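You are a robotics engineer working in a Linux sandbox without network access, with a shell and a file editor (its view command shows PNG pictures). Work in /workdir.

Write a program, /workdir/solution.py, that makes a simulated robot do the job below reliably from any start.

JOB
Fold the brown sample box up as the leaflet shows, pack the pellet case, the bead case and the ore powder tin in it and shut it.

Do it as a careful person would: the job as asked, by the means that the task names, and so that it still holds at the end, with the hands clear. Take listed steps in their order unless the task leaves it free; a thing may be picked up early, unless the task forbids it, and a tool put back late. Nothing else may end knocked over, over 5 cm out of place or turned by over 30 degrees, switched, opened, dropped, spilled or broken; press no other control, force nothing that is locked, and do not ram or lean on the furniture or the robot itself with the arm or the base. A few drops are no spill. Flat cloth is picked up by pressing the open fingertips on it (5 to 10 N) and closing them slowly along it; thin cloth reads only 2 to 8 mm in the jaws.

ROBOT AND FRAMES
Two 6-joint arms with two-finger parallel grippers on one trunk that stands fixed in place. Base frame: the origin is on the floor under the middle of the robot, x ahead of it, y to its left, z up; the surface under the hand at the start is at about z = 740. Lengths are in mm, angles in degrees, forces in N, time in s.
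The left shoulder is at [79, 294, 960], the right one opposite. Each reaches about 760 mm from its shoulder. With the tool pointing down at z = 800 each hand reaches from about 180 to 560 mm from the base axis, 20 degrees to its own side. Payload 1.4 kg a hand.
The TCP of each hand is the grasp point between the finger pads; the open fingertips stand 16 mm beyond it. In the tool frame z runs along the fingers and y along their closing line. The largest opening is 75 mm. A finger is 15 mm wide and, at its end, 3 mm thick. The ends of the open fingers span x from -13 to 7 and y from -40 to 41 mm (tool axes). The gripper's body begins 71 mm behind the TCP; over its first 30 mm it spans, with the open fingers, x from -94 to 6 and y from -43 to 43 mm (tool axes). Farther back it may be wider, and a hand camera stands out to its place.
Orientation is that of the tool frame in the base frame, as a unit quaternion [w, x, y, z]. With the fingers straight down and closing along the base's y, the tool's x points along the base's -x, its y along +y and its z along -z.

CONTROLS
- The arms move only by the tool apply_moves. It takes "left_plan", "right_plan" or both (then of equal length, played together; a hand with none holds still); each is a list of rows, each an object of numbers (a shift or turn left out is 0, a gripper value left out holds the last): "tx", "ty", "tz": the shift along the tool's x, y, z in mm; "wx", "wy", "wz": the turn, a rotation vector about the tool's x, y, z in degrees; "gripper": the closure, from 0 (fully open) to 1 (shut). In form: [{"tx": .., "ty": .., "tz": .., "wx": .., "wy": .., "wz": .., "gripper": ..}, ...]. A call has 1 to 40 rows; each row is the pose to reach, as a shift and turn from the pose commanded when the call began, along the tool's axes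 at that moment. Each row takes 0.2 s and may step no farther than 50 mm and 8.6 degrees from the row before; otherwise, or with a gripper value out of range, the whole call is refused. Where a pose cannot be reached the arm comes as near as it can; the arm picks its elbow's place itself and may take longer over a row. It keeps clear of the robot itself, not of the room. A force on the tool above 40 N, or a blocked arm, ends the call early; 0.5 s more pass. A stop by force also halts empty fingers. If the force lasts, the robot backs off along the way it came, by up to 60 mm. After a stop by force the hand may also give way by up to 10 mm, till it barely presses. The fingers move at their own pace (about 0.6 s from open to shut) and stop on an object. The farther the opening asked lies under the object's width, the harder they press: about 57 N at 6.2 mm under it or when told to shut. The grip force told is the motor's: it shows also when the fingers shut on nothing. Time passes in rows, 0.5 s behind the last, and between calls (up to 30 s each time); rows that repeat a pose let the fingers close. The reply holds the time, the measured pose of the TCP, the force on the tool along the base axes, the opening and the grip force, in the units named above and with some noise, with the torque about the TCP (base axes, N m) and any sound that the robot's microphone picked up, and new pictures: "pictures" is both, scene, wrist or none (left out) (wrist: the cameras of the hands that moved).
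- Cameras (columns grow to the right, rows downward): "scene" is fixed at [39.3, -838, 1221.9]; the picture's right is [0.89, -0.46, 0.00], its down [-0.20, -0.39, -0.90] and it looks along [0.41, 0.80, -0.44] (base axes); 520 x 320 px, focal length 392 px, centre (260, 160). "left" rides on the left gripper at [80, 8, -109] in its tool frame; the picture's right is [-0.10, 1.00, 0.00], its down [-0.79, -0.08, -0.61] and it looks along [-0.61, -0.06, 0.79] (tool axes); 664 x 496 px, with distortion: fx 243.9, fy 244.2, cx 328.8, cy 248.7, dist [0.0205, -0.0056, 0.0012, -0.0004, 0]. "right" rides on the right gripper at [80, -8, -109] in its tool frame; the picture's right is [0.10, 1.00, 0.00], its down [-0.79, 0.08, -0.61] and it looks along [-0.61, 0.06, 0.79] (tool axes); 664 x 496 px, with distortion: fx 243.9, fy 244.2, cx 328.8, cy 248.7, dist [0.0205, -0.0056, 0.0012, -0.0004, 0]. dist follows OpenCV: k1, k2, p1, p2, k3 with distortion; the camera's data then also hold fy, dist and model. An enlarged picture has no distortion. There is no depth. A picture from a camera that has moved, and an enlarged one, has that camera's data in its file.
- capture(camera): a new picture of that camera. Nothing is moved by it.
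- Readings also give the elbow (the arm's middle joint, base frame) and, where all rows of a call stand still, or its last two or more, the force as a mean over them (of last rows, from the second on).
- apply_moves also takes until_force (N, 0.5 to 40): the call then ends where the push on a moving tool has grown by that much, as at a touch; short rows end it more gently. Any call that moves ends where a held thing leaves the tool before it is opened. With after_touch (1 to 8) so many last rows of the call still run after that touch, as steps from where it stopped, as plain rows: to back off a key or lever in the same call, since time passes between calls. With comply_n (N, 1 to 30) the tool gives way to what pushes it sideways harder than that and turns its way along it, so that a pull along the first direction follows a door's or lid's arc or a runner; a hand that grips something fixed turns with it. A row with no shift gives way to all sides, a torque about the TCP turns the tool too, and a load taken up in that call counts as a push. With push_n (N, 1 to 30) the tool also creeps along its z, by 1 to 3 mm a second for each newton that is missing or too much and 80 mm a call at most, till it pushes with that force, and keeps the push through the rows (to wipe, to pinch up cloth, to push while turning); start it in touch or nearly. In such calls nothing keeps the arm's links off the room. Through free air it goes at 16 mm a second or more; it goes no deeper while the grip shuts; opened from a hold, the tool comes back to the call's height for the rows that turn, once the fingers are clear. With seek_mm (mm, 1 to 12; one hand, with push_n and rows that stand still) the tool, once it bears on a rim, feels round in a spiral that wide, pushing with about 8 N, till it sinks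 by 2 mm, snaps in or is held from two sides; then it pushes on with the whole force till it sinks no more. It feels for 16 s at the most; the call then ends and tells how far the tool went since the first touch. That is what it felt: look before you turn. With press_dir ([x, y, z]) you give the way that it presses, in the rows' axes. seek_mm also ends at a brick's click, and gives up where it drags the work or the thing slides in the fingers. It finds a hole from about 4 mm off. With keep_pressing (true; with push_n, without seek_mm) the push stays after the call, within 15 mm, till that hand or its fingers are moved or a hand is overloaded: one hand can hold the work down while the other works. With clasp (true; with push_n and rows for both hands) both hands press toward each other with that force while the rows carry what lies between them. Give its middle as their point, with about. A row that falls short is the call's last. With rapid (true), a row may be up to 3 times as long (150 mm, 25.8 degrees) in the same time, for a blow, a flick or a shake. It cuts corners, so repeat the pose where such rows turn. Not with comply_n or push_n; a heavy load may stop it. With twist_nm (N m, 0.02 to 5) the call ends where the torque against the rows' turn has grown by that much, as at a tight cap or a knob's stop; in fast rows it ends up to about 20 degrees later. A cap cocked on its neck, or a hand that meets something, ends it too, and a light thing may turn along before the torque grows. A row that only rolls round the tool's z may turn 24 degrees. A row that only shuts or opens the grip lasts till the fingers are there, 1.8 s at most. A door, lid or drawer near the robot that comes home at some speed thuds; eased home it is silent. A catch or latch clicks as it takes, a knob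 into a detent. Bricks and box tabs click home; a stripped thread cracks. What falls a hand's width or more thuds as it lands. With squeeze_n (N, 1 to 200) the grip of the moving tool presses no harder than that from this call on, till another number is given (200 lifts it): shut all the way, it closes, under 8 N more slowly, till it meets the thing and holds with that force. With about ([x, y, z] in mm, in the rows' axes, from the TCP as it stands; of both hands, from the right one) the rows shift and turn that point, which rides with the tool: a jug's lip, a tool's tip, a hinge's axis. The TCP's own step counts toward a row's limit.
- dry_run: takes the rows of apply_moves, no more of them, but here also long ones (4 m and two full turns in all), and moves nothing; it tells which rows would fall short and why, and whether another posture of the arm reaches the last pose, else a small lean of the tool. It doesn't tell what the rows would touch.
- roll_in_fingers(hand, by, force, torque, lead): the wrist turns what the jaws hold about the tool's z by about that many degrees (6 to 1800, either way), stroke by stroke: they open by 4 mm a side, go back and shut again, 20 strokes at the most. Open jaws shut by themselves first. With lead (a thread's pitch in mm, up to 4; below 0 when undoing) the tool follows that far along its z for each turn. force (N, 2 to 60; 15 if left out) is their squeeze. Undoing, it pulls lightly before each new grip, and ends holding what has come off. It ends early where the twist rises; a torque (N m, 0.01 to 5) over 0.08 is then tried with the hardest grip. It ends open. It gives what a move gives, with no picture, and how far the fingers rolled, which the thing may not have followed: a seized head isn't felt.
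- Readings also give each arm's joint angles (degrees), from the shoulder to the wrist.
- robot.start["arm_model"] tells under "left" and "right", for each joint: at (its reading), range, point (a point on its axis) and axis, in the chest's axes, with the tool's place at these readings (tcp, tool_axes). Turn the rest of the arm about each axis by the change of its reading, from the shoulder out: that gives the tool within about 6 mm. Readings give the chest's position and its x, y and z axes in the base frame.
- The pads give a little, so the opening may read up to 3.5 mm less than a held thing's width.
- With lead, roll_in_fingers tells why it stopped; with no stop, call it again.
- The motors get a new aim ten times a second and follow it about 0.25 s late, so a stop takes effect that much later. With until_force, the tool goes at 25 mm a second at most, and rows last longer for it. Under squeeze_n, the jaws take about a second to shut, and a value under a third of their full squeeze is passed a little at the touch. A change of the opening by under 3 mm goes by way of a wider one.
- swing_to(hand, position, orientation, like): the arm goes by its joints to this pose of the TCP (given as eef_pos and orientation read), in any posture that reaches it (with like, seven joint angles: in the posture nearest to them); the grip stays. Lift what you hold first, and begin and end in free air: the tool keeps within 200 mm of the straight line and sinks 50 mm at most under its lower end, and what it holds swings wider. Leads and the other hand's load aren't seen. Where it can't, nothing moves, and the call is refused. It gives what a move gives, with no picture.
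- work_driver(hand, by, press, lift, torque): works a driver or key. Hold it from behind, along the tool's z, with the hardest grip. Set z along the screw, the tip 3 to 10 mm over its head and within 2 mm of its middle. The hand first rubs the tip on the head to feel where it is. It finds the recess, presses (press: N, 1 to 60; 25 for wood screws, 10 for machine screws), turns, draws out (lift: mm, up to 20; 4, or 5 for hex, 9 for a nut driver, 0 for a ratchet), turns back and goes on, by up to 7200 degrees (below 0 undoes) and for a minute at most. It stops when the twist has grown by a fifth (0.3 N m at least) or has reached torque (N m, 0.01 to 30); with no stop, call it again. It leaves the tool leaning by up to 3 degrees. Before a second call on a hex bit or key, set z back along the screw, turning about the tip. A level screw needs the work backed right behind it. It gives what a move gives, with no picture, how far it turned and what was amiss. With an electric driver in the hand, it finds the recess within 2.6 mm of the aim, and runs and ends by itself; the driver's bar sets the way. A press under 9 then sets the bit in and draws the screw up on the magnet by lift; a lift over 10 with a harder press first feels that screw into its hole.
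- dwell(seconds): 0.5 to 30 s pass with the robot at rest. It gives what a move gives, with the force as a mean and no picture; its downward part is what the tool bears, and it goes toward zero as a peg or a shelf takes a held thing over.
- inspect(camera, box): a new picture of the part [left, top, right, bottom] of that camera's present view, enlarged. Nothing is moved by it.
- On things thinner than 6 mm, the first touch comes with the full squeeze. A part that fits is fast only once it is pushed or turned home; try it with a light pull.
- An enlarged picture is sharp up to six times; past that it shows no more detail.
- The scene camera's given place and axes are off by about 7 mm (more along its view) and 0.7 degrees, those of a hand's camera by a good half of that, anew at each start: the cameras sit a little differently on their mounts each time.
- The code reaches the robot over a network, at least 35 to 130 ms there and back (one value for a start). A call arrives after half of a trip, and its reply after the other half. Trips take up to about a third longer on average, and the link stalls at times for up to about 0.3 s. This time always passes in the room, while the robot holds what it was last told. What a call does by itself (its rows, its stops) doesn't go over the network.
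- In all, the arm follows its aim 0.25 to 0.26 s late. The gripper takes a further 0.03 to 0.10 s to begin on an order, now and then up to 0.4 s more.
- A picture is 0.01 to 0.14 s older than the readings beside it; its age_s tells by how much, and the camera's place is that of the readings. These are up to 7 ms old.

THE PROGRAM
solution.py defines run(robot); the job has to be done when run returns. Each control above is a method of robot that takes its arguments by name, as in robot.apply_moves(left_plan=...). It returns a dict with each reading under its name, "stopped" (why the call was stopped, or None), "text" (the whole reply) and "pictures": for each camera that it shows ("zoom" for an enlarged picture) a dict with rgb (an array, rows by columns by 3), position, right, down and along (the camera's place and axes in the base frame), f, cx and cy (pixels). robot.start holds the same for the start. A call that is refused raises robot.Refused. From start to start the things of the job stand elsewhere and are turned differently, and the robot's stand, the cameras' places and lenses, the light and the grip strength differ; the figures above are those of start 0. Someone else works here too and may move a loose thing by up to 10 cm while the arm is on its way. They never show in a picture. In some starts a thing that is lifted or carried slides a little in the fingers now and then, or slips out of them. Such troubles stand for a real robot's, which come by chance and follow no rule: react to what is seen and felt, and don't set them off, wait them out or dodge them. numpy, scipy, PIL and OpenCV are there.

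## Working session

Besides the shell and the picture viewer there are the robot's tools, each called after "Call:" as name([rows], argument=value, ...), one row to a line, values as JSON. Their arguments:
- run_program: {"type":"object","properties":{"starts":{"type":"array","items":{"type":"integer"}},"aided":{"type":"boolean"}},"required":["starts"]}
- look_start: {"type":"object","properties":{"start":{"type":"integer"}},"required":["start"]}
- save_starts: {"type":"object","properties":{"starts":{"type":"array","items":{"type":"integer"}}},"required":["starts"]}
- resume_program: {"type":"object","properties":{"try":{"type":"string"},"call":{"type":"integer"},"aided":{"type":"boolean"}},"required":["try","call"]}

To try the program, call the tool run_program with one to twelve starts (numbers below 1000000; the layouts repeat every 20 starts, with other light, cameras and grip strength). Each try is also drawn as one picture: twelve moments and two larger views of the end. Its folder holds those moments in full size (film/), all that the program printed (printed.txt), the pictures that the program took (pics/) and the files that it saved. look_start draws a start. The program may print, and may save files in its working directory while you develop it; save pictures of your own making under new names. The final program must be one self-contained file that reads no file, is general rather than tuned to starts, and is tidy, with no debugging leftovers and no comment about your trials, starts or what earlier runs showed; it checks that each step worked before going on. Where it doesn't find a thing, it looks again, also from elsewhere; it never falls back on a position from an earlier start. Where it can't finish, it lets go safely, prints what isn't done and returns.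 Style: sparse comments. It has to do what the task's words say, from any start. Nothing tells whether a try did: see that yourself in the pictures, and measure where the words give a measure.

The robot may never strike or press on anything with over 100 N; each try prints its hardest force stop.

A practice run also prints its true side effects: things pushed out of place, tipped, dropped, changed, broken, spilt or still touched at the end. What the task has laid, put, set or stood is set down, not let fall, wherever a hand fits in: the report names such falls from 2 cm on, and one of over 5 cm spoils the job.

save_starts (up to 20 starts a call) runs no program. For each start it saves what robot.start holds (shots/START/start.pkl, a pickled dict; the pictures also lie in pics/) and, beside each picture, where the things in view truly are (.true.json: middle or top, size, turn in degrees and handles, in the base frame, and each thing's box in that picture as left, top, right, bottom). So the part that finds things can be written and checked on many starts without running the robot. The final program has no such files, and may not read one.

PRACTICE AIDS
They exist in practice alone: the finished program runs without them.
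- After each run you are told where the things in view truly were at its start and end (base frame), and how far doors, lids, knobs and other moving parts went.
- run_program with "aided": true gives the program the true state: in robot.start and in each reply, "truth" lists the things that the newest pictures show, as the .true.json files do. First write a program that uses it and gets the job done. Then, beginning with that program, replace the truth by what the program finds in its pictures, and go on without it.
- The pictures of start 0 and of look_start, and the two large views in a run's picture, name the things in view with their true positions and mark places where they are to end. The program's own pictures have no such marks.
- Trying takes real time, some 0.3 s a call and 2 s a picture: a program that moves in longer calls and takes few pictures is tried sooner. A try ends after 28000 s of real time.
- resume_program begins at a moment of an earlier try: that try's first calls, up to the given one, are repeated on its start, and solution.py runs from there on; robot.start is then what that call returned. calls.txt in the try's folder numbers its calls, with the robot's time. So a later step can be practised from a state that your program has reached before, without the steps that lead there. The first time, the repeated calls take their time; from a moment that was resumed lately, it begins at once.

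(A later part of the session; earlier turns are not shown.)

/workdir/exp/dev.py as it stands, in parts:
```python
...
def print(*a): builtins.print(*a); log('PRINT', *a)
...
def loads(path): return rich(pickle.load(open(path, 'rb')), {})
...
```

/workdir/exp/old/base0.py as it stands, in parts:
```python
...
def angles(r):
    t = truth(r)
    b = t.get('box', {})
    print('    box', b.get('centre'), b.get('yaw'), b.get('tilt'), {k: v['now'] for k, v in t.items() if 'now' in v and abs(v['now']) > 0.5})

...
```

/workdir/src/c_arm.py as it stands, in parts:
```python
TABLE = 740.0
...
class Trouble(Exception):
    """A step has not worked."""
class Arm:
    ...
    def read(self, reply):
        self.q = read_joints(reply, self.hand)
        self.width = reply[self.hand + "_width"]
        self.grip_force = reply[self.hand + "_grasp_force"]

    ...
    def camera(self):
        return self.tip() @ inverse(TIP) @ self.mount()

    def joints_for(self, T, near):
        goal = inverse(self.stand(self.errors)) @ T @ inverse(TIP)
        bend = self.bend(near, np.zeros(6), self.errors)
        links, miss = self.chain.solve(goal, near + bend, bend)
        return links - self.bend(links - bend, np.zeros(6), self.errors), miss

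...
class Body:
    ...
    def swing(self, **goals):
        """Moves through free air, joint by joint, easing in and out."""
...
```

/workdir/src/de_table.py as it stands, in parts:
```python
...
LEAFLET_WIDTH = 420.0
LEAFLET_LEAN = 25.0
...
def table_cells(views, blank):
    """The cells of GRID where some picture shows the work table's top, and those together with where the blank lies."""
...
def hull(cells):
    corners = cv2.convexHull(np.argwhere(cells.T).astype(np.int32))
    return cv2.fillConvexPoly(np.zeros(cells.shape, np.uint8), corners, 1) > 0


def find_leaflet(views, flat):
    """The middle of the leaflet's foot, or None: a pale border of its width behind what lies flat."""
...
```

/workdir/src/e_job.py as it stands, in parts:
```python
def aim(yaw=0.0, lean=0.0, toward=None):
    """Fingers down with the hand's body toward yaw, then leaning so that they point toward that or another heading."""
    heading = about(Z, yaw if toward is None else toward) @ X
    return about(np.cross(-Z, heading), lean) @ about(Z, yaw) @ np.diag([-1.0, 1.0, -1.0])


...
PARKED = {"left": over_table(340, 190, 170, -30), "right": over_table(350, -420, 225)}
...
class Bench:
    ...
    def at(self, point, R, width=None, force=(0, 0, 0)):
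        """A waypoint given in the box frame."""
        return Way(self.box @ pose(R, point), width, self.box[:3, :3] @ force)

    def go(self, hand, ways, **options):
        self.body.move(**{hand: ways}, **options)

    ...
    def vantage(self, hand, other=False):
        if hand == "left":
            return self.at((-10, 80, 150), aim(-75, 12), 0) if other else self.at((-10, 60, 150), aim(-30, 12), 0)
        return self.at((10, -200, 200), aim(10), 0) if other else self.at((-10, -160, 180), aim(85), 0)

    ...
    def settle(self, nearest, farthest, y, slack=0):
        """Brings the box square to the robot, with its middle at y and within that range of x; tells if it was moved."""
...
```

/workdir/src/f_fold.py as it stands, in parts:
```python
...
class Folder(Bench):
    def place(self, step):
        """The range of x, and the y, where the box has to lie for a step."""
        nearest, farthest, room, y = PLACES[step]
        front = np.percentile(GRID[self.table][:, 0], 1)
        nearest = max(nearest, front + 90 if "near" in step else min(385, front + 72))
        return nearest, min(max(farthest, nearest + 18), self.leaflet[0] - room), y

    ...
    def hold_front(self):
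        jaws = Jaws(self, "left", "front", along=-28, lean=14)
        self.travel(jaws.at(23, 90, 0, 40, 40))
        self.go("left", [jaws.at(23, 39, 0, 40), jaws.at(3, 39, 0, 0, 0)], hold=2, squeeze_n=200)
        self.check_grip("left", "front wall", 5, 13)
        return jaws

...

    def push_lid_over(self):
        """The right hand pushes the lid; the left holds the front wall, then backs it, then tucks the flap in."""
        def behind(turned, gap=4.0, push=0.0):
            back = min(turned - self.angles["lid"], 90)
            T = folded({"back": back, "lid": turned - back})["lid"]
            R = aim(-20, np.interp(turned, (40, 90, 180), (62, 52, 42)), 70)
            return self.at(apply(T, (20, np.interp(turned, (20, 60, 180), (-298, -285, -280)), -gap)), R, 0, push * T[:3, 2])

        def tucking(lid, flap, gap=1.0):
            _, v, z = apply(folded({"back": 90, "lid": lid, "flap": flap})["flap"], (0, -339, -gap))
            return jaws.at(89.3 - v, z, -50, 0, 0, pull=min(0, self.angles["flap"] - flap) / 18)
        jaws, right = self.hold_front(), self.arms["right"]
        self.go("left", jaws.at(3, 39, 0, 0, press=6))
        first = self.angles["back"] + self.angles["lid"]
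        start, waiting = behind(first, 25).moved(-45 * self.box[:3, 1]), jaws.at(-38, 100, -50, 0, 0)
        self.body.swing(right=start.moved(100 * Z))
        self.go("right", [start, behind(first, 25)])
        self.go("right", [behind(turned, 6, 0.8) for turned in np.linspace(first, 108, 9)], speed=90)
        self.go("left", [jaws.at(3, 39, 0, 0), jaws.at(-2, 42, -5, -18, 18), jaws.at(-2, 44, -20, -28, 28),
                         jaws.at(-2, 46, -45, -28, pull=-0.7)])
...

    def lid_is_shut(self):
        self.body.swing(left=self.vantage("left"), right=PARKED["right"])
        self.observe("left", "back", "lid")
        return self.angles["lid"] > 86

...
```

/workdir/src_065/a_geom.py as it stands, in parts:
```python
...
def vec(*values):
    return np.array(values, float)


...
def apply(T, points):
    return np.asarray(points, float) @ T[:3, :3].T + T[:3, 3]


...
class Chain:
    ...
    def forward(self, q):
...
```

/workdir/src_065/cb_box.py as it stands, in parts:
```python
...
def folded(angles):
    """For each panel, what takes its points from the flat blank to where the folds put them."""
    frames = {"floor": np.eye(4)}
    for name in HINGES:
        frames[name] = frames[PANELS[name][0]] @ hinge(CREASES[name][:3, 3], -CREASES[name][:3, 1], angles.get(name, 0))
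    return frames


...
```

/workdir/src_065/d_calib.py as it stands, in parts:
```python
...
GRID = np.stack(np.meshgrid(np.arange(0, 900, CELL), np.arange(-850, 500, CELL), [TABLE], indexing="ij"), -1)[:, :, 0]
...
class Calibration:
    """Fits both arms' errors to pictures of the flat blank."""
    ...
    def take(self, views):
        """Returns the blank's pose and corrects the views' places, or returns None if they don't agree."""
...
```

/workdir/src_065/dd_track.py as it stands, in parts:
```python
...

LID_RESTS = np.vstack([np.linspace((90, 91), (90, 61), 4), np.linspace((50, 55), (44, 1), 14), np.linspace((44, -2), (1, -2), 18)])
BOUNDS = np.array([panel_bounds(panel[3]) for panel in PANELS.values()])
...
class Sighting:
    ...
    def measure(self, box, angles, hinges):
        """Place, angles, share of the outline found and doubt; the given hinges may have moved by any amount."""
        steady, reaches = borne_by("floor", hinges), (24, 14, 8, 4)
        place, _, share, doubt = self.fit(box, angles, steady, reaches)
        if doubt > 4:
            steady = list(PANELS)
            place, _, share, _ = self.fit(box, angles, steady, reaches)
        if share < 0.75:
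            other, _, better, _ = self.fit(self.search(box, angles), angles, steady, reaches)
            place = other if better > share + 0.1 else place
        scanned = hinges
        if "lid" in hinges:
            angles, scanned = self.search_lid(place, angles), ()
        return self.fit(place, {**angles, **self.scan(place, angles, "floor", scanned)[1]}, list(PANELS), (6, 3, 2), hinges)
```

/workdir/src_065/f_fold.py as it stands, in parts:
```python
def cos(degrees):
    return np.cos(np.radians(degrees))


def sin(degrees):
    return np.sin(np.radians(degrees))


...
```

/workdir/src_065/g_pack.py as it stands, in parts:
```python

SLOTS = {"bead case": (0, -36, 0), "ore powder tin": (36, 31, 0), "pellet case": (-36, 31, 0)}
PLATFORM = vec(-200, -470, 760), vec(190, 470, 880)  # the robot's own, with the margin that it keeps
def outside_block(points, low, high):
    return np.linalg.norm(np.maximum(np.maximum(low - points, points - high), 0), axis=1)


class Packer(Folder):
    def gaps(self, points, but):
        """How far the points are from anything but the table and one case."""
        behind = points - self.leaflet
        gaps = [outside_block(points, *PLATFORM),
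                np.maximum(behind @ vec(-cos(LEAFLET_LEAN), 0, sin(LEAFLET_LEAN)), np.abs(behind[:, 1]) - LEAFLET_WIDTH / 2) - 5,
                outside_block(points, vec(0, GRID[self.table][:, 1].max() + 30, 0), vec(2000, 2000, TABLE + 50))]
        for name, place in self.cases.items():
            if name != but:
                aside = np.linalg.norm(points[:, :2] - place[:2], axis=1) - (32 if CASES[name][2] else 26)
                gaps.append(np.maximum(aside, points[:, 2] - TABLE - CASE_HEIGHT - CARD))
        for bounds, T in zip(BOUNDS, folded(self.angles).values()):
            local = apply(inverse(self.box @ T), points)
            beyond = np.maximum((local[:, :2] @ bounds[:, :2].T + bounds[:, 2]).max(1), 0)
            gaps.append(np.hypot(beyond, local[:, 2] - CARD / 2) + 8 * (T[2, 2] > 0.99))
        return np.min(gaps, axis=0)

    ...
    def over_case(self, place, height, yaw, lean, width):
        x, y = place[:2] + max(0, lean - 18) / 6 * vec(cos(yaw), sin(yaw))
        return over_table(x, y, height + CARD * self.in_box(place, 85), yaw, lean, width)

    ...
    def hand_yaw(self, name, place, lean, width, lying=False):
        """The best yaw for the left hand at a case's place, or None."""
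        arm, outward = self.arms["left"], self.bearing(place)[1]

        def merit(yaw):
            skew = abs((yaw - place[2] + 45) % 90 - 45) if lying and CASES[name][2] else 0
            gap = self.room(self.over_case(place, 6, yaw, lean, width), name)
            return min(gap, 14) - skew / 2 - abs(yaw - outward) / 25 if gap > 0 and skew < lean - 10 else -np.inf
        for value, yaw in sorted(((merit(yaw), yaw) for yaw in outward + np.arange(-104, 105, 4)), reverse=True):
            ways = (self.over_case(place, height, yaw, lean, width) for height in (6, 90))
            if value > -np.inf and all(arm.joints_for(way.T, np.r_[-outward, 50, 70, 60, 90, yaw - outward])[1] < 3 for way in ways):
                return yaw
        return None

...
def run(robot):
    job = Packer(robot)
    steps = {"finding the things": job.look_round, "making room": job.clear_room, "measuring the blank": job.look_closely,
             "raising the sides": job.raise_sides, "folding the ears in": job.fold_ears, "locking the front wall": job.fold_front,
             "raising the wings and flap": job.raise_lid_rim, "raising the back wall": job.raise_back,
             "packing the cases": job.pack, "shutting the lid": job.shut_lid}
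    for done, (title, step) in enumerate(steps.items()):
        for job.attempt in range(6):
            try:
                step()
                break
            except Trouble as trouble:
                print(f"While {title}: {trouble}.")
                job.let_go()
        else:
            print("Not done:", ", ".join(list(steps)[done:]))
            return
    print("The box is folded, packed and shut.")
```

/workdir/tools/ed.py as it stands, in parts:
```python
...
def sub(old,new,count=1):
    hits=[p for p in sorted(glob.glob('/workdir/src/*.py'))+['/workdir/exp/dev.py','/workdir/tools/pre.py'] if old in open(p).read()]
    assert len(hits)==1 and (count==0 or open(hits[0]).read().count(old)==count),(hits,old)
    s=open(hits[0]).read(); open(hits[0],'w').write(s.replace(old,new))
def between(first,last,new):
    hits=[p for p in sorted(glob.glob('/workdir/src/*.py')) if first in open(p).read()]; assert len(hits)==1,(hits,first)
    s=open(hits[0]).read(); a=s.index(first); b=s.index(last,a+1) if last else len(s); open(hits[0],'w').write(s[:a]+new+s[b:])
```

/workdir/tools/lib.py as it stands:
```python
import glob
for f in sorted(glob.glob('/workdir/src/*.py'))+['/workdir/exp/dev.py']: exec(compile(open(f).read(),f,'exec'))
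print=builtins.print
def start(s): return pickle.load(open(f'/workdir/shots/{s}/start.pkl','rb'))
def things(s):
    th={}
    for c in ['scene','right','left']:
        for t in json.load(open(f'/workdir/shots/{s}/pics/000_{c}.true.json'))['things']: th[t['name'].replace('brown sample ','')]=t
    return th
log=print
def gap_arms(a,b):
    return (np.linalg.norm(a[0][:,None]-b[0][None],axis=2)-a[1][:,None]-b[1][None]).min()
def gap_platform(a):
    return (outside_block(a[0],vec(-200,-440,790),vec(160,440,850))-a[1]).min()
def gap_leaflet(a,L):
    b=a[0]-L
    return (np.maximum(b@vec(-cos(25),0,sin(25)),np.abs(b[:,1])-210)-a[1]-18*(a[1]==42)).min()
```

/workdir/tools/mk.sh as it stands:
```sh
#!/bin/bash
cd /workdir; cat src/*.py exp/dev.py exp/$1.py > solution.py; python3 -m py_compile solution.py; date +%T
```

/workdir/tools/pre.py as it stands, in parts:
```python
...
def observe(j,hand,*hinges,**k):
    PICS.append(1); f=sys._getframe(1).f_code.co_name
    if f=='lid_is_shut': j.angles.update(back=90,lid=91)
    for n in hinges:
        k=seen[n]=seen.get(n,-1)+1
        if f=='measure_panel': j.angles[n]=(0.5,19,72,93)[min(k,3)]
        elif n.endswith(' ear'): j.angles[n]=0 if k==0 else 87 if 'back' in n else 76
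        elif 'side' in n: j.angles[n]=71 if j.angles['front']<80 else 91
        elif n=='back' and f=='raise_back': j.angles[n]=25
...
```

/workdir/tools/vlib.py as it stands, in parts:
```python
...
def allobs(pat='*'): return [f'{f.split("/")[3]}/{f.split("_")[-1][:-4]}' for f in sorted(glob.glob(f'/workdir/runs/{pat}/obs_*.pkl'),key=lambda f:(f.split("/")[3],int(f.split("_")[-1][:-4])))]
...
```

```bash
cd /workdir && cat > tools/calall.py <<'EOF'
exec(open('/workdir/tools/vlib.py').read())
import sys
LAY=pickle.load(open('/workdir/tools/layouts.pkl','rb'))
runs=sorted(os.path.dirname(f).split('/')[-1] for p in (sys.argv[1:] or ['*']) for f in glob.glob(f'/workdir/runs/{p}/state_0.pkl'))
for run in runs:
    keys=allobs(run); rs=[r for r in map(obs,keys[:8]) if r['where'].startswith(('survey','tour'))]
    if len(rs)<8: continue
    job=loads(f'/workdir/runs/{run}/state_0.pkl'); cal=Calibration(job.arms); views=[r['view'] for r in rs]
    for v in views: v.pose=cal.camera(v,{h:a.errors for h,a in job.arms.items()})
    t0=time.time()
    B=cal.take(views); lay=LAY[int(run.split('start')[1])%20]
    if B is None: print(run,'no blank'); continue
    bare,flat=table_cells(views,B); L=find_leaflet(views,flat); T=GRID[hull(bare)]
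    print(run,'leaflet e',None if L is None else L[:2]-lay['leaflet'][:2],'front e',np.percentile(T[:,0],1)-lay['front'],'left e',T[:,1].max()-lay['left'],f'{time.time()-t0:.0f}s')
EOF
(python3 tools/calall.py '065*' > /tmp/a.txt &  python3 tools/calall.py '06[234]*' > /tmp/b.txt; wait); cat /tmp/a.txt /tmp/b.txt
```

```text
065_start10 leaflet e [-5.  5.] front e -5.0 left e 5.0 7s
065_start15 leaflet e [-15.   5.] front e -10.0 left e 0.0 8s
065_start16 leaflet e [0. 5.] front e -20.0 left e 0.0 7s
065_start19 leaflet e [12.  5.] front e 15.0 left e 0.0 8s
065_start23 leaflet e [  6.5 -15. ] front e 10.0 left e -10.0 7s
065_start26 leaflet e [-10.  10.] front e -10.0 left e 5.0 8s
065_start34 leaflet e [-7.5  5. ] front e 0.0 left e 5.0 8s
065_start5 leaflet e [ 7. 20.] front e 15.0 left e 15.0 8s
065_start8 leaflet e [-10.  10.] front e 5.0 left e 5.0 7s
065_start9 leaflet e [-17.5  20. ] front e 10.0 left e 25.0 7s
062_start1 leaflet e [-2.5 20. ] front e 0.0 left e 10.0 10s
062_start11 leaflet e [-15.   5.] front e -10.0 left e -5.0 7s
062_start12 leaflet e [-13.   0.] front e -5.0 left e 0.0 7s
062_start4 leaflet e [ 5. 10.] front e 5.0 left e 0.0 12s
062_start6 leaflet e [-5. 10.] front e -10.0 left e 5.0 7s
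062_start7 leaflet e [-23.  -5.] front e -20.0 left e 0.0 10s
063_start13 leaflet e [-5.  0.] front e -5.0 left e 0.0 7s
063_start14 leaflet e [-7.5  5. ] front e -5.0 left e 0.0 10s
063_start20 leaflet e [5. 5.] front e 5.0 left e -5.0 9s
063_start3 leaflet e [  9.5 -10. ] front e 10.0 left e -10.0 6s
064_start10 leaflet e [-5.  5.] front e -5.0 left e 5.0 7s
064_start16 leaflet e [5. 5.] front e -25.0 left e 0.0 7s
064_start19 leaflet e [12.  5.] front e 20.0 left e 0.0 6s
064_start23 leaflet e [  1.5 -30. ] front e 10.0 left e -10.0 7s
064_start26 leaflet e [-10.  10.] front e -10.0 left e 5.0 7s
064_start34 leaflet e [-7.5  5. ] front e 0.0 left e 5.0 7s
064_start5 leaflet e [12. 20.] front e 15.0 left e 20.0 6s
064_start8 leaflet e [-10.  10.] front e 0.0 left e 5.0 8s
```

```bash
cd /workdir && grep -n "== shut_lid" -A28 runs/065_start34/out.txt | cut -c1-230 | head -48; grep -n "== shut_lid" -A22 runs/065_start26/out.txt | cut -c1-200 | sed -n 10,24p
```

```text
75:== shut_lid #392 t766 07:55:04 
76-   #396 push_lid_over:1392 PEEK box 406,-99,-2 t0 front=90 top=80 inner=101 back=24 flap=73 FS=91 FBE=88 NS=91 NW=86 NFE=90 NBE=88
77-   #398 push_lid_over:1395 PEEK box 406,-99,-2 t0 front=90 top=80 inner=101 lid=-2 flap=73 FS=91 FW=94 FBE=88 NS=90 NW=86 NFE=90
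78-   #400 push_lid_over:1396 PEEK box 406,-99,-2 t0 front=90 top=80 inner=101 lid=-2 flap=73 FS=91 FW=94 FBE=88 NS=90 NW=86 NFE=90
79-   #402 push_lid_over:1397 PEEK box 406,-99,-2 t0 front=90 top=80 inner=101 lid=16 flap=73 FS=91 FW=94 FBE=90 NS=90 NW=86 NFE=90
80-   #404 push_lid_over:1398 PEEK box 407,-97,-1 t0 front=90 top=79 inner=100 back=90 lid=15 flap=73 FS=91 FW=94 NS=90 NW=86 NFE=90
81-   #406 push_lid_over:1400 PEEK box 414,-93,1 t4 front=90 top=80 inner=100 back=91 lid=40 flap=73 FS=91 FW=94 NS=90 NW=83 NFE=90
82-   #408 push_lid_over:1401 PEEK box 417,-77,3 t0 front=90 top=80 inner=100 back=91 lid=40 flap=73 FS=91 FW=94 FBE=96 NW=79 NFE=90
83-   #410 push_lid_over:1403 PEEK box 416,-35,8 t0 front=90 top=80 inner=100 back=91 lid=40 flap=73 FS=91 FW=94 FBE=96 NW=78 NFE=90
84-   #412 push_lid_over:1412 PEEK box 405,4,8 t0 front=90 top=80 inner=100 back=68 lid=26 flap=73 FS=91 FW=94 FBE=89 NW=76 NFE=90
85-#415 t806 lid_is_shut:1416 l [396.2   1.5   8.5] e [-9.8 -3.5 -0.5]  s0.67 d1.8 back=44(44) lid=13(19) NW=92(76)
86-#415 t806 lid_is_shut:1416 l [396.2   1.4   8.5] e [-9.8 -3.6 -0.5]  s0.66 d1.9 back=44(44) lid=13(19) flap=72(73) FW=93(94) NW=92(76)
87-#418 t809 lid_is_shut:1416 l [397.8   5.5   4.3] e [-8.2  0.5 -4.7]  s0.72 d1.9 back=45(44) lid=13(19) NW=92(76)
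88-#418 t809 lid_is_shut:1416 l [397.7   5.5   4.4] e [-8.3  0.5 -4.6]  s0.73 d1.9 back=44(44) lid=12(19) flap=70(73) FW=93(94) NW=92(76)
89-#421 t814 lid_is_shut:1416 l [395.9   2.    8.2] e [-10.1  -3.   -0.8]  s0.75 d1.2 back=48(44) lid=39 NW=92(76)
90-#421 t814 lid_is_shut:1416 l [395.9   2.    8.2] e [-10.1  -3.   -0.8]  s0.75 d1.2 back=47(44) lid=39 flap=72 FW=93(94) NW=92(76)
91-#424 t818 lid_is_shut:1416 l [397.6   2.4   8.4] e [-8.4 -2.6 -0.6]  s0.97 d1.2 back=50(44) lid=40 NW=91(76)
92-PRINT While shutting the lid: the lid is not shut.
93:== shut_lid #425 t820 07:56:39 
94-#428 t825 lid_is_shut:1416 l [397.6   1.1   8.7] e [-8.4 -3.9 -0.3]  s0.73 d1.2 back=45(44) lid=13 NW=91(76)
95-#428 t825 lid_is_shut:1416 l [397.9   1.2   8.5] e [-8.1 -3.8 -0.5]  s0.74 d1.2 back=45(44) lid=13 flap=72 FW=92(94) NW=91(76)
96-#431 t827 lid_is_shut:1416 l [397.8   1.7   8.4] e [-8.2 -3.3 -0.6]  s0.73 d1.2 back=45(44) lid=13 NW=91(76)
97-#431 t827 lid_is_shut:1416 l [397.8   1.8   8.4] e [-8.2 -3.2 -0.6]  s0.73 d1.2 back=45(44) lid=13 flap=72 FW=93(94) NW=91(76)
98-#434 t830 lid_is_shut:1416 l [394.9   1.5   8.6] e [-11.1  -3.5  -0.4]  s0.72 d1.2 back=47(44) lid=38 NW=91(76)
99-#434 t830 lid_is_shut:1416 l [394.9   1.5   8.5] e [-11.1  -3.5  -0.5]  s0.72 d1.2 back=47(44) lid=38 flap=71 FW=93(94) NW=91(76)
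100-#437 t835 lid_is_shut:1416 l [397.8   1.8   8.3] e [-8.2 -3.2 -0.7]  s0.98 d1.3 back=51(44) lid=32 NW=90(76)
101-#444 t852 slide:1378 l [399.  -94.4   0.9] e [-9.  -3.4 -0.1]  s0.69 d1.2 lid=32(19) NW=90(76)
102-#444 t852 slide:1378 l [399.1 -94.5   0.7] e [-8.9 -3.5 -0.3]  s0.76 d1.1 back=44 lid=14(19) flap=71(73) FW=93 NW=90(76)
103-#447 t855 slide:1378 l [399.2 -94.2   0.9] e [-8.8 -3.2 -0.1]  s0.72 d1.1 lid=32(19) NW=90(76)
104-#447 t855 slide:1378 l [399.3 -94.    0.5] e [-8.7 -3.  -0.5]  s0.76 d1.2 back=45 lid=14(19) flap=73(73) FW=93 NW=90(76)
105-#450 t858 slide:1378 l [395.7 -93.5   0.7] e [-12.3  -2.5  -0.3]  s0.75 d1.1 lid=34(19) NW=90(76)
106-#450 t858 slide:1378 l [398.1 -93.4   0.6] e [-9.9 -2.4 -0.4]  s0.75 d1.2 back=45 lid=14(19) flap=72(73) FW=91 NW=90(76)
107-#453 t863 slide:1378 l [398.7 -93.2   0.8] e [-9.3 -2.2 -0.2]  s0.98 d1.3 lid=32(19) NW=90(76)
108-   #457 push_lid_over:1392 PEEK box 408,-92,1 t0 front=90 top=80 inner=101 back=43 lid=19 flap=73 FS=91 FBE=88 NS=89 NW=76 NBE=88
109-   #459 push_lid_over:1395 PEEK box 408,-92,1 t0 front=90 top=80 inner=101 back=43 lid=19 flap=73 FS=91 FW=94 FBE=88 NS=89 NBE=88
110-   #461 push_lid_over:1396 PEEK box 408,-91,1 t0 front=90 top=80 inner=101 back=51 lid=24 flap=73 FS=91 FW=94 FBE=88 NS=89 NW=76
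111-   #463 push_lid_over:1397 PEEK box 408,-91,1 t0 front=90 top=80 inner=101 back=78 lid=27 flap=73 FS=91 FW=94 FBE=89 NS=89 NW=76
112-   #465 push_lid_over:1398 PEEK box 408,-92,1 t0 front=90 top=79 inner=100 back=78 lid=27 flap=73 FS=91 FW=94 FBE=89 NS=89 NW=76
113-   #467 push_lid_over:1400 PEEK box 417,-85,4 t2 front=90 top=79 inner=100 back=90 lid=40 flap=73 FS=91 FW=94 FBE=91 NS=88 NW=76
114-   #469 push_lid_over:1401 PEEK box 419,-71,6 t0 front=90 top=79 inner=100 back=90 lid=40 flap=73 FS=91 FW=94 FBE=91 NS=88 NW=76
115-   #471 push_lid_over:1403 PEEK box 425,-34,8 t0 front=90 top=79 inner=100 back=90 lid=40 flap=73 FS=91 FW=94 FBE=91 NS=88 NW=75 NBE=91
116-   #473 push_lid_over:1412 PEEK box 412,9,10 t0 front=90 top=79 inner=100 back=70 lid=26 flap=72 FS=91 FW=94 NS=88 NW=74 NBE=88
117-#476 t903 lid_is_shut:1416 l [404.7   7.1  10.6] e [-8.3 -2.9 -0.4]  s0.67 d1.6 back=45(44) lid=14(20) NW=90(74)
118-#476 t903 lid_is_shut:1416 l [404.7   7.1  10.6] e [-8.3 -2.9 -0.4]  s0.68 d1.6 back=45(44) lid=14(20) flap=71(72) FW=93(94) NW=90(74)
119-#479 t906 lid_is_shut:1416 l [404.4   8.9  10.4] e [-8.6 -1.1 -0.6]  s0.70 d2.2 back=45(44) lid=13(20) NW=90(74)
120-#479 t906 lid_is_shut:1416 l [404.4   8.9  10.4] e [-8.6 -1.1 -0.6]  s0.70 d2.2 back=45(44) lid=13(20) flap=72(72) FW=93(94) NW=90(74)
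121-#482 t911 lid_is_shut:1416 l [403.8   6.8  10.1] e [-9.2 -3.2 -0.9]  s0.75 d1.2 back=44(44) lid=18 NW=90(74)
--
88-   #430 push_lid_over:1406 PEEK box 394,-96,2 t0 front=90 top=80 inner=99 back=85 lid=73 flap=108 FS=91 FW=95 NS=90 NW=94 NFE=90
89-   #432 push_lid_over:1407 PEEK box 394,-99,2 t0 front=90 top=80 inner=99 back=87 lid=82 flap=105 FS=91 FW=95 NS=90 NW=94 NFE=90
90-   #434 push_lid_over:1408 PEEK box 394,-99,2 t0 front=90 top=80 inner=99 back=87 lid=82 flap=92 FS=91 FW=95 NS=90 NW=94 NFE=90
91-   #436 push_lid_over:1409 PEEK box 394,-99,2 t0 front=90 top=80 inner=99 back=88 lid=94 flap=85 FS=91 FW=95 NS=90 NW=94 NFE=90
92-   #438 push_lid_over:1412 PEEK box 394,-99,2 t0 front=90 top=80 inner=99 back=88 lid=94 flap=85 FS=91 FW=95 FBE=90 NW=94 NFE=90
93-#441 t870 lid_is_shut:1416 l [383.8 -97.5   2.4] e [-10.2   1.5   0.4]  s0.90 d1.1 back=90(88) lid=73(94) flap=71(85)
94-PRINT While shutting the lid: the lid is not shut.
95:== shut_lid #442 t872 07:57:55 
96-#445 t875 lid_is_shut:1416 l [384.  -97.9   2.1] e [-10.    1.1   0.1]  s0.90 d1.1 back=90(88) lid=72(94) flap=71(85)
97-   #449 push_lid_over:1392 PEEK box 394,-107,1 t0 front=90 top=81 inner=99 back=89 lid=93 flap=86 FS=91 FW=95 FBE=90 NS=90 NW=94 NFE=90 NBE=90
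98-   #451 push_lid_over:1395 PEEK box 394,-107,1 t0 front=90 top=81 inner=99 back=89 lid=93 flap=86 FS=91 FW=95 FBE=90 NS=90 NW=94 NFE=90 NBE=90
99-   #453 push_lid_over:1396 PEEK box 394,-107,1 t0 front=90 top=81 inner=99 back=89 lid=93 flap=86 FS=91 FW=95 FBE=90 NS=90 NW=94 NFE=90 NBE=90
100-   #455 push_lid_over:1397 PEEK box 394,-107,1 t0 front=90 top=81 inner=99 back=89 lid=93 flap=86 FS=91 FW=95 FBE=90 NS=90 NW=94 NFE=90 NBE=90
101-   #457 push_lid_over:1398 PEEK box 392,-118,2 t31 front=90 top=81 inner=98 back=88 lid=94 flap=85 FS=91 FW=94 FBE=90 NS=90 NW=93 NFE=90 NBE=90
102-   #459 push_lid_over:1400 PEEK box 392,-118,2 t30 front=90 top=81 inner=98 back=88 lid=94 flap=85 FS=91 FW=94 FBE=90 NS=90 NW=92 NFE=90 NBE=90
```

```bash
cd /workdir && grep -h "measure_panel" runs/065_start*/out.txt | grep -oE "(NW|FW)=(8|9|10)[0-9]\([0-9]+\)" | tr '\n' ' '; echo; grep -n "NW=" runs/065_start34/out.txt | head -12 | cut -c1-170
```

```text
FW=95(96) NW=93(93) FW=85(86) FW=84(86) FW=96(97) NW=95(94) FW=94(94) NW=94(93) FW=95(95) NW=94(93) FW=95(96) NW=94(94) FW=94(94) NW=86(86) NW=92(86) FW=83(83) FW=83(83) FW=97(97) NW=95(94) 
52:#295 t574 measure_panel:1165 r [399.7 -98.4  -0.9] e [-10.3  -1.4   0.1]  s0.98 d1.5 NW=-0(1)
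53:#303 t589 measure_panel:1165 r [400.  -98.5  -0.8] e [-10.   -1.5   0.2]  s0.98 d1.5 NW=18(19)
54:#314 t610 measure_panel:1165 r [ 398.4 -100.2   -1.2] e [-9.6 -1.2 -0.2]  s0.98 d1.5 NW=72(72)
55:#321 t628 measure_panel:1165 r [399.9 -99.4  -0.6] e [-9.1 -1.4  0.4]  s0.97 d1.6 NW=86(86)
56:#324 t632 measure_panel:1165 r [397.9 -99.5  -0.8] e [-11.1  -1.5   0.2]  s0.98 d1.5 NW=92(86)
58:#330 t642 raise_back:1341 r [ 394.3 -102.4   -1.7] e [-10.7  -1.4  -0.7]  s0.98 d1.5 NW=92(86)
59:#340 t675 raise_back:1358 l [ 396.6 -103.2   -1.7] e [-9.4 -3.2 -0.7]  s0.92 d1.2 back=25 lid=-3 NW=92(86)
63:#353 t700 pack:1582 l [ 396.5 -102.    -1.8] e [-9.5 -2.  -0.8]  s0.92 d1.1 NW=92(86)
66:#366 t722 pack:1582 l [ 398.2 -100.8   -1.9] e [-8.8 -1.8 -0.9]  s0.92 d1.1 NW=92(86)
71:#390 t764 pack:1582 l [ 397.6 -100.6   -2.1] e [-9.4 -1.6 -1.1]  s0.93 d1.1 NW=92(86)
76:   #396 push_lid_over:1392 PEEK box 406,-99,-2 t0 front=90 top=80 inner=101 back=24 flap=73 FS=91 FBE=88 NS=91 NW=86 NFE=90 NBE=88
77:   #398 push_lid_over:1395 PEEK box 406,-99,-2 t0 front=90 top=80 inner=101 lid=-2 flap=73 FS=91 FW=94 FBE=88 NS=90 NW=86 NFE=90
```

```bash
cd /workdir && cat tools/ed.py | head -30; PYTHONPATH=tools python3 - <<'EOF'
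from ed import *
sub('np.vstack([np.linspace((90, 91), (90, 61), 4), np.linspace', 'np.vstack([(89, 92), np.linspace')
sub('''        if "lid" in hinges:
            angles, scanned''','''        if "back" in hinges:
            angles, scanned''')
between('    def push_lid_over(self):', '        def tucking(', '''    def behind_lid(self, turned, gap=4.0, push=0.0):
        back = min(turned - self.angles["lid"], 90)
        T = folded({"back": back, "lid": turned - back})["lid"]
        R = aim(-20, np.interp(turned, (40, 90, 180), (62, 52, 42)), 70)
        return self.at(apply(T, (20, np.interp(turned, (20, 60, 180), (-298, -285, -280)), -gap)), R, 0, push * T[:3, 2])

    def push_lid_over(self):
        """The right hand pushes the lid; the left holds the front wall, then backs it, then tucks the flap in."""
''')
sub('jaws, right = self.hold_front(), self.arms["right"]','jaws, right, behind = self.hold_front(), self.arms["right"], self.behind_lid')
between('    def lid_is_shut(self):', None, '''    def measure_lid(self):
        """From the front one sees whether the lid has sprung open, from behind whether it is right down."""
        self.body.swing(left=self.vantage("left"), right=PARKED["right"])
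        self.observe("left", "back", "lid")
        if self.angles["back"] > 80:
            self.body.swing(left=PARKED["left"], right=self.at((0, -215, 100), aim(20, 25, 90), 0))
            self.observe("right", "lid")
        return self.angles["back"] + self.angles["lid"]

    def shut_lid(self):
        if not self.attempt or self.measure_lid() < 135:
            self.settle(*self.place("back"), slack=15)
            self.push_lid_over()
        for push in (5, 8, 11):
            turned = self.measure_lid()
            if turned > 176:
                return self.body.swing(**PARKED)
            if turned < 135:
                break
            above = self.behind_lid(turned, 40)
            self.body.swing(right=above)
            self.go("right", [self.behind_lid(180, 2, 2), self.behind_lid(180, 2, push), above], speed=40)
        raise Trouble("the lid is not shut")
''')
sub('{"bead case": (0, -36, 0), "ore powder tin": (36, 31, 0), "pellet case": (-36, 31, 0)}','{"pellet case": (-36, 31, 0), "bead case": (0, -36, 0), "ore powder tin": (36, 31, 0)}')
between('    def gaps(self, points, but):', '        for name, place in self.cases.items():', '''    def leaflet_gaps(self, points):
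        behind = points - self.leaflet
        return np.maximum(behind @ vec(-cos(LEAFLET_LEAN), 0, sin(LEAFLET_LEAN)), np.abs(behind[:, 1]) - LEAFLET_WIDTH / 2) - 5

    def gaps(self, points, but):
        """How far the points are from anything but the table and one case."""
        gaps = [outside_block(points, *PLATFORM), self.leaflet_gaps(points),
                outside_block(points, vec(0, GRID[self.table][:, 1].max() + 30, 0), vec(2000, 2000, TABLE + 50))]
''')
sub('''            return min(gap, 14) - skew / 2 - abs(yaw - outward) / 25 if gap > 0 and skew < lean - 10 else -np.inf
''','''            return min(gap, 14) - skew / 2 - abs(yaw - outward) / 25 if gap > 0 and skew < lean - 10 else -np.inf

        def reaches(yaw, height):
            q, miss = arm.joints_for(self.over_case(place, height, yaw, lean, width).T, vec(-outward, 50, 70, 60, 90, yaw - outward))
            return miss < 3 and self.leaflet_gaps(arm.chain.forward(q)[1][3:5]).min() > 70
''')
sub('''            ways = (self.over_case(place, height, yaw, lean, width) for height in (6, 90))
            if value > -np.inf and all(arm.joints_for(way.T, np.r_[-outward, 50, 70, 60, 90, yaw - outward])[1] < 3 for way in ways):
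''','''            if value > -np.inf and reaches(yaw, 6) and reaches(yaw, 90):
''')
sub('except Trouble as trouble:','except (Trouble, ValueError) as trouble:')
EOF
sed -i "s/if f=='lid_is_shut'/if f=='measure_lid'/" tools/pre.py
(python3 tools/pre.py 3,6,10,17 > /tmp/a.txt 2>&1 & python3 tools/pre.py 19,13,4,18 > /tmp/b.txt 2>&1; wait); cat /tmp/a.txt /tmp/b.txt
```

```text
import glob
def sub(old,new,count=1):
    hits=[p for p in sorted(glob.glob('/workdir/src/*.py'))+['/workdir/exp/dev.py','/workdir/tools/pre.py'] if old in open(p).read()]
    assert len(hits)==1 and (count==0 or open(hits[0]).read().count(old)==count),(hits,old)
    s=open(hits[0]).read(); open(hits[0],'w').write(s.replace(old,new))
def between(first,last,new):
    hits=[p for p in sorted(glob.glob('/workdir/src/*.py')) if first in open(p).read()]; assert len(hits)==1,(hits,first)
    s=open(hits[0]).read(); a=s.index(first); b=s.index(last,a+1) if last else len(s); open(hits[0],'w').write(s[:a]+new+s[b:])
layout 3 [ 655. -140.  740.] 315.0 295.0
    pellet case -> [362.5 -65.  115.6] lean 18
    bead case -> [ 398.5 -132.    38.1] lean 18
    ore powder tin -> [436.4 -64.5 105.7] lean 30
   t [19, 40, 67, 160, 272, 347, 512, 568, 635, 685] calls 254 pics 70
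   
layout 6 [ 507.5 -135.   740. ] 175.0 300.0
    pellet case -> [344.8 -65.  118. ] lean 18
    bead case -> [ 382.3 -133.2   52.6] lean 30
    ore powder tin -> [416.8 -65.   40.3] lean 18
   t [20, 40, 67, 160, 271, 347, 542, 581, 644, 695] calls 258 pics 71
   fold_front>roll_over:222 cmd-platform 17
layout 10 [ 557.5 -135.   740. ] 220.0 295.0
    pellet case -> [357.5 -65.  115.2] lean 18
    bead case -> [ 393.5 -132.    37.7] lean 18
    ore powder tin -> [429.5 -65.   41.4] lean 18
   t [20, 39, 66, 144, 238, 314, 462, 518, 580, 630] calls 234 pics 67
   ore powde bring>carry:111 leaflet 5
layout 17 [ 510. -140.  740.] 170.0 295.0
    pellet case -> [346.  -65.  118.1] lean 18
    bead case -> [ 382.  -132.    36.7] lean 18
    ore powder tin -> [418.  -65.   40.5] lean 18
   t [23, 43, 70, 163, 275, 350, 545, 585, 652, 702] calls 260 pics 71
   fold_front>roll_over:222 cmd-platform 20; ore powde bring>carry:111 leaflet 7
layout 19 [ 612.5 -280.   740. ] 265.0 155.0
    pellet case -> [495.  110.   66.4] lean 18
    bead case -> [555.   65.   64.6] lean 18
    pellet case -> [357.5 -65.  115.2] lean 18
    bead case -> [ 393.5 -132.    37.7] lean 18
    DRAW ore powder tin [525.  65. -22.]
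    ore powder tin -> [429.5 -65.   41.3] lean 18
   t [23, 72, 99, 177, 272, 347, 496, 551, 617, 667] calls 251 pics 73
   
layout 13 [ 507.5 -230.   740. ] 170.0 200.0
    pellet case -> [465.  110.   64.9] lean 18
    pellet case -> [344.8 -65.  118. ] lean 18
    bead case -> [ 382.3 -133.2   52.6] lean 30
    ore powder tin -> [416.8 -65.   40.4] lean 18
   t [19, 55, 82, 175, 287, 362, 557, 597, 659, 710] calls 267 pics 73
   fold_front>roll_over:222 cmd-platform 17
layout 4 [ 657.5 -140.   740. ] 315.0 300.0
    pellet case -> [362.5 -65.  115.7] lean 18
    DRAW bead case [570. 200. 132.]
    bead case -> [ 398.5 -132.    38.1] lean 18
    ore powder tin -> [434.5 -65.   41.8] lean 18
   t [19, 40, 67, 160, 272, 347, 512, 568, 642, 693] calls 257 pics 72
   
layout 18 [ 557.5 -185.   740. ] 220.0 250.0
    pellet case -> [357.5 -65.  115.2] lean 18
    bead case -> [ 393.5 -132.    37.7] lean 18
    ore powder tin -> [429.5 -65.   41.3] lean 18
   t [19, 38, 65, 143, 238, 313, 462, 517, 580, 631] calls 235 pics 67
   
```

```bash
cd /workdir && cat > exp/full.py <<'EOF'
MAXFAIL = 5
EOF
tools/mk.sh full
```

```text
08:14:05
```

Call:
run_program(starts=[37,38,40,21,22,24,27,31,32,33,28,29], aided=true)

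```text
start 37: the program ran to its end; ended at 808 s after 419 calls; force stops 1, the hardest at 40 N; side effects: none; picture: runs/066_start37/film.png
truly, at the start (base frame, mm): brown sample box middle [321.0, -139.0, 741.0], turned 171.0 degrees; pellet case middle [332.0, 177.0, 749.0], turned 163.0 degrees; brown sample box inside top [321.0, -140.0, 743.0], turned 171.0 degrees; bead case middle [510.0, 249.0, 749.0], turned 22.0 degrees; ore powder tin middle [579.0, 148.0, 749.0], turned 98.0 degrees; brown sample box inner wall middle [348.0, 34.0, 741.0], turned to -0.0 degrees (shut 90.0, open 0.0); brown sample box right side middle [211.0, -121.0, 741.0], turned to -0.0 degrees (shut 90.0, open 0.0); brown sample box right front ear middle [230.0, -8.0, 741.0], turned to -0.0 degrees (shut 90.0, open 0.0); brown sample box front wall middle [339.0, -24.0, 741.0], turned to -0.0 degrees (shut 90.0, open 0.0); brown sample box wall top middle [344.0, 5.0, 741.0], turned to -0.0 degrees (shut 90.0, open 0.0); brown sample box right back ear middle [194.0, -235.0, 741.0], turned to 0.0 degrees (shut 90.0, open 0.0); brown sample box back wall middle [303.0, -253.0, 741.0], turned to -0.0 degrees (shut 90.0, open 0.0); brown sample box left front ear middle [448.0, -42.0, 741.0], turned to -0.0 degrees (shut 90.0, open 0.0); brown sample box left side middle [430.0, -156.0, 741.0], turned to -0.0 degrees (shut 90.0, open 0.0); sample box leaflet middle [577.0, -130.0, 885.0], turned -90.0 degrees; brown sample box left back ear middle [412.0, -269.0, 741.0], turned to 0.0 degrees (shut 90.0, open 0.0)
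truly, at the end (base frame, mm): brown sample box middle [370.0, -93.0, 741.0], turned -177.0 degrees; pellet case middle [333.0, -61.0, 752.0], turned -141.0 degrees; brown sample box inside top [370.0, -95.0, 743.0], turned -177.0 degrees; bead case middle [373.0, -127.0, 752.0], turned -52.0 degrees; ore powder tin middle [579.0, 148.0, 749.0], turned 98.0 degrees; brown sample box lid flap middle [386.0, -383.0, 850.0], turned to 73.1 degrees (shut 90.0, open 0.0); brown sample box right lid wing middle [303.0, -307.0, 816.0], turned to 93.1 degrees (shut 90.0, open 0.0); brown sample box lid middle [382.0, -308.0, 796.0], turned to -1.4 degrees (shut 90.0, open 0.0); brown sample box left lid wing middle [460.0, -299.0, 816.0], turned to 92.5 degrees (shut 90.0, open 0.0); brown sample box wall top middle [366.0, -7.0, 795.0], turned to 79.9 degrees (shut 90.0, open 0.0); brown sample box front wall middle [366.0, -4.0, 768.0], turned to 89.6 degrees (shut 90.0, open 0.0); brown sample box inner wall middle [366.0, -11.0, 770.0], turned to 99.2 degrees (shut 90.0, open 0.0); brown sample box left side middle [454.0, -89.0, 768.0], turned to 90.6 degrees (shut 90.0, open 0.0); sample box leaflet middle [578.0, -130.0, 885.0], turned -90.0 degrees; brown sample box back wall middle [376.0, -206.0, 752.0], turned to 24.2 degrees (shut 90.0, open 0.0); brown sample box right back ear middle [321.0, -182.0, 768.0], turned to 88.4 degrees (shut 90.0, open 0.0)
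truly, parts that move: brown sample box inner wall turns from 90 (shut) to 0 (open) degrees: -0 at the start, -0 to 110.7 on the way, 99.2 at the end; brown sample box right side turns from 90 (shut) to 0 (open) degrees: -0 at the start, -0 to 129.8 on the way, 90.8 at the end; brown sample box right front ear turns from 90 (shut) to 0 (open) degrees: -0 at the start, -0 to 150.2 on the way, 89.6 at the end; brown sample box front wall turns from 90 (shut) to 0 (open) degrees: -0 at the start, -0 to 90.5 on the way, 89.6 at the end; brown sample box wall top turns from 90 (shut) to 0 (open) degrees: -0 at the start, -0.4 to 96.9 on the way, 79.9 at the end; brown sample box right back ear turns from 90 (shut) to 0 (open) degrees: 0 at the start, -0.3 to 170.4 on the way, 88.4 at the end; brown sample box back wall turns from 90 (shut) to 0 (open) degrees: -0 at the start, -0.8 to 24.2 on the way, 24.2 at the end; brown sample box left front ear turns from 90 (shut) to 0 (open) degrees: -0 at the start, -1.8 to 150.9 on the way, 89.6 at the end
While packing the cases: the left hand does not hold the pellet case.
While packing the cases: an arm was held up.
While packing the cases: an arm was held up.
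While packing the cases: an arm was held up.
While packing the cases: an arm was held up.

start 38: the program ran to its end; ended at 815 s after 400 calls; force stops 0; side effects: none; picture: runs/066_start38/film.png
truly, at the start (base frame, mm): brown sample box middle [339.0, -124.0, 741.0], turned 176.0 degrees; pellet case middle [260.0, 181.0, 749.0], turned -87.0 degrees; brown sample box inside top [339.0, -126.0, 743.0], turned 176.0 degrees; bead case middle [485.0, 115.0, 749.0], turned -80.0 degrees; ore powder tin middle [594.0, 144.0, 749.0], turned 80.0 degrees; clean marker middle [273.0, 500.0, 749.0], turned -90.0 degrees; brown sample box right side middle [228.0, -117.0, 741.0], turned to -0.0 degrees (shut 90.0, open 0.0); brown sample box back wall middle [331.0, -240.0, 741.0], turned to -0.0 degrees (shut 90.0, open 0.0); brown sample box right back ear middle [221.0, -232.0, 741.0], turned to 0.0 degrees (shut 90.0, open 0.0); brown sample box front wall middle [347.0, -9.0, 741.0], turned to -0.0 degrees (shut 90.0, open 0.0); brown sample box left side middle [449.0, -132.0, 741.0], turned to -0.0 degrees (shut 90.0, open 0.0); brown sample box right front ear middle [236.0, -2.0, 741.0], turned to -0.0 degrees (shut 90.0, open 0.0); brown sample box wall top middle [349.0, 21.0, 741.0], turned to -0.0 degrees (shut 90.0, open 0.0); brown sample box left back ear middle [441.0, -246.0, 741.0], turned to 0.0 degrees (shut 90.0, open 0.0); brown sample box inner wall middle [351.0, 50.0, 741.0], turned to -0.0 degrees (shut 90.0, open 0.0); brown sample box left front ear middle [457.0, -17.0, 741.0], turned to -0.0 degrees (shut 90.0, open 0.0)
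truly, at the end (base frame, mm): brown sample box middle [396.0, -107.0, 741.0], turned 179.0 degrees; brown sample box wall top middle [398.0, -21.0, 795.0], turned to 81.7 degrees (shut 90.0, open 0.0); brown sample box front wall middle [398.0, -17.0, 768.0], turned to 89.5 degrees (shut 90.0, open 0.0); brown sample box inner wall middle [398.0, -25.0, 769.0], turned to 97.4 degrees (shut 90.0, open 0.0); brown sample box lid flap middle [398.0, -29.0, 766.0], turned to 85.6 degrees (shut 90.0, open 0.0); brown sample box back wall middle [394.0, -197.0, 768.0], turned to 88.0 degrees (shut 90.0, open 0.0); brown sample box right side middle [313.0, -105.0, 768.0], turned to 91.0 degrees (shut 90.0, open 0.0); brown sample box lid middle [396.0, -114.0, 791.0], turned to 94.2 degrees (shut 90.0, open 0.0); brown sample box right lid wing middle [318.0, -109.0, 770.0], turned to 92.0 degrees (shut 90.0, open 0.0); clean marker middle [273.0, 500.0, 749.0], turned -90.0 degrees; brown sample box left side middle [480.0, -109.0, 768.0], turned to 91.0 degrees (shut 90.0, open 0.0); brown sample box left lid wing middle [475.0, -113.0, 770.0], turned to 92.9 degrees (shut 90.0, open 0.0); cloth tray middle [456.0, 479.0, 755.0], turned -90.0 degrees; chute middle [378.0, -723.0, 765.0], turned 90.0 degrees; chute middle [293.0, -723.0, 765.0], turned -90.0 degrees; sample box leaflet middle [626.0, -180.0, 885.0], turned -90.0 degrees
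truly, parts that move: brown sample box right side turns from 90 (shut) to 0 (open) degrees: -0 at the start, -0 to 131.1 on the way, 91 at the end; brown sample box back wall turns from 90 (shut) to 0 (open) degrees: -0 at the start, -1.3 to 88 on the way, 88 at the end; brown sample box right back ear turns from 90 (shut) to 0 (open) degrees: 0 at the start, 0 to 170.5 on the way, 89.5 at the end; brown sample box front wall turns from 90 (shut) to 0 (open) degrees: -0 at the start, -0 to 90.5 on the way, 89.5 at the end; brown sample box left side turns from 90 (shut) to 0 (open) degrees: -0 at the start, -0 to 137.2 on the way, 91 at the end; brown sample box right front ear turns from 90 (shut) to 0 (open) degrees: -0 at the start, -0.1 to 149.3 on the way, 89.6 at the end; brown sample box wall top turns from 90 (shut) to 0 (open) degrees: -0 at the start, -0.2 to 96.6 on the way, 81.7 at the end; brown sample box left back ear turns from 90 (shut) to 0 (open) degrees: 0 at the start, -1.6 to 172 on the way, 89.5 at the end
While packing the cases: the left hand does not hold the ore powder tin.
The box is folded, packed and shut.

start 40: the program ran to its end; ended at 783 s after 383 calls; force stops 0; side effects: none; picture: runs/066_start40/film.png
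truly, at the start (base frame, mm): brown sample box middle [387.0, -86.0, 741.0], turned -175.0 degrees; pellet case middle [370.0, 231.0, 749.0], turned 29.0 degrees; brown sample box inside top [387.0, -88.0, 743.0], turned -175.0 degrees; bead case middle [542.0, 243.0, 749.0], turned -145.0 degrees; ore powder tin middle [607.0, 152.0, 749.0], turned -128.0 degrees; brown sample box right side middle [277.0, -96.0, 741.0], turned to -0.0 degrees (shut 90.0, open 0.0); brown sample box right front ear middle [266.0, 18.0, 741.0], turned to -0.0 degrees (shut 90.0, open 0.0); brown sample box front wall middle [376.0, 29.0, 741.0], turned to -0.0 degrees (shut 90.0, open 0.0); brown sample box wall top middle [374.0, 59.0, 741.0], turned to -0.0 degrees (shut 90.0, open 0.0); brown sample box right back ear middle [288.0, -211.0, 741.0], turned to 0.0 degrees (shut 90.0, open 0.0); brown sample box inner wall middle [371.0, 88.0, 741.0], turned to -0.0 degrees (shut 90.0, open 0.0); brown sample box back wall middle [398.0, -201.0, 741.0], turned to -0.0 degrees (shut 90.0, open 0.0); brown sample box left side middle [497.0, -76.0, 741.0], turned to -0.0 degrees (shut 90.0, open 0.0); brown sample box left front ear middle [486.0, 39.0, 741.0], turned to -0.0 degrees (shut 90.0, open 0.0); brown sample box right lid wing middle [308.0, -324.0, 741.0], turned to 0.0 degrees (shut 90.0, open 0.0); cloth tray middle [456.0, 529.0, 755.0], turned -90.0 degrees
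truly, at the end (base frame, mm): brown sample box middle [393.0, -97.0, 741.0], turned 179.0 degrees; brown sample box wall top middle [394.0, -11.0, 795.0], turned to 79.2 degrees (shut 90.0, open 0.0); brown sample box front wall middle [394.0, -8.0, 768.0], turned to 89.6 degrees (shut 90.0, open 0.0); brown sample box inner wall middle [394.0, -15.0, 770.0], turned to 99.9 degrees (shut 90.0, open 0.0); brown sample box lid flap middle [394.0, -20.0, 766.0], turned to 85.7 degrees (shut 90.0, open 0.0); brown sample box back wall middle [392.0, -187.0, 768.0], turned to 88.1 degrees (shut 90.0, open 0.0); brown sample box right side middle [310.0, -97.0, 768.0], turned to 91.2 degrees (shut 90.0, open 0.0); brown sample box lid middle [393.0, -104.0, 791.0], turned to 94.1 degrees (shut 90.0, open 0.0); brown sample box right lid wing middle [315.0, -101.0, 770.0], turned to 92.4 degrees (shut 90.0, open 0.0); chute middle [378.0, -673.0, 765.0], turned 90.0 degrees; chute middle [293.0, -673.0, 765.0], turned -90.0 degrees; brown sample box left side middle [477.0, -98.0, 768.0], turned to 91.0 degrees (shut 90.0, open 0.0); chute middle [378.0, -721.0, 765.0], turned -90.0 degrees; chute middle [293.0, -721.0, 765.0], turned -90.0 degrees; clean marker middle [273.0, 550.0, 749.0], turned -90.0 degrees; cloth tray middle [456.0, 529.0, 755.0], turned -90.0 degrees
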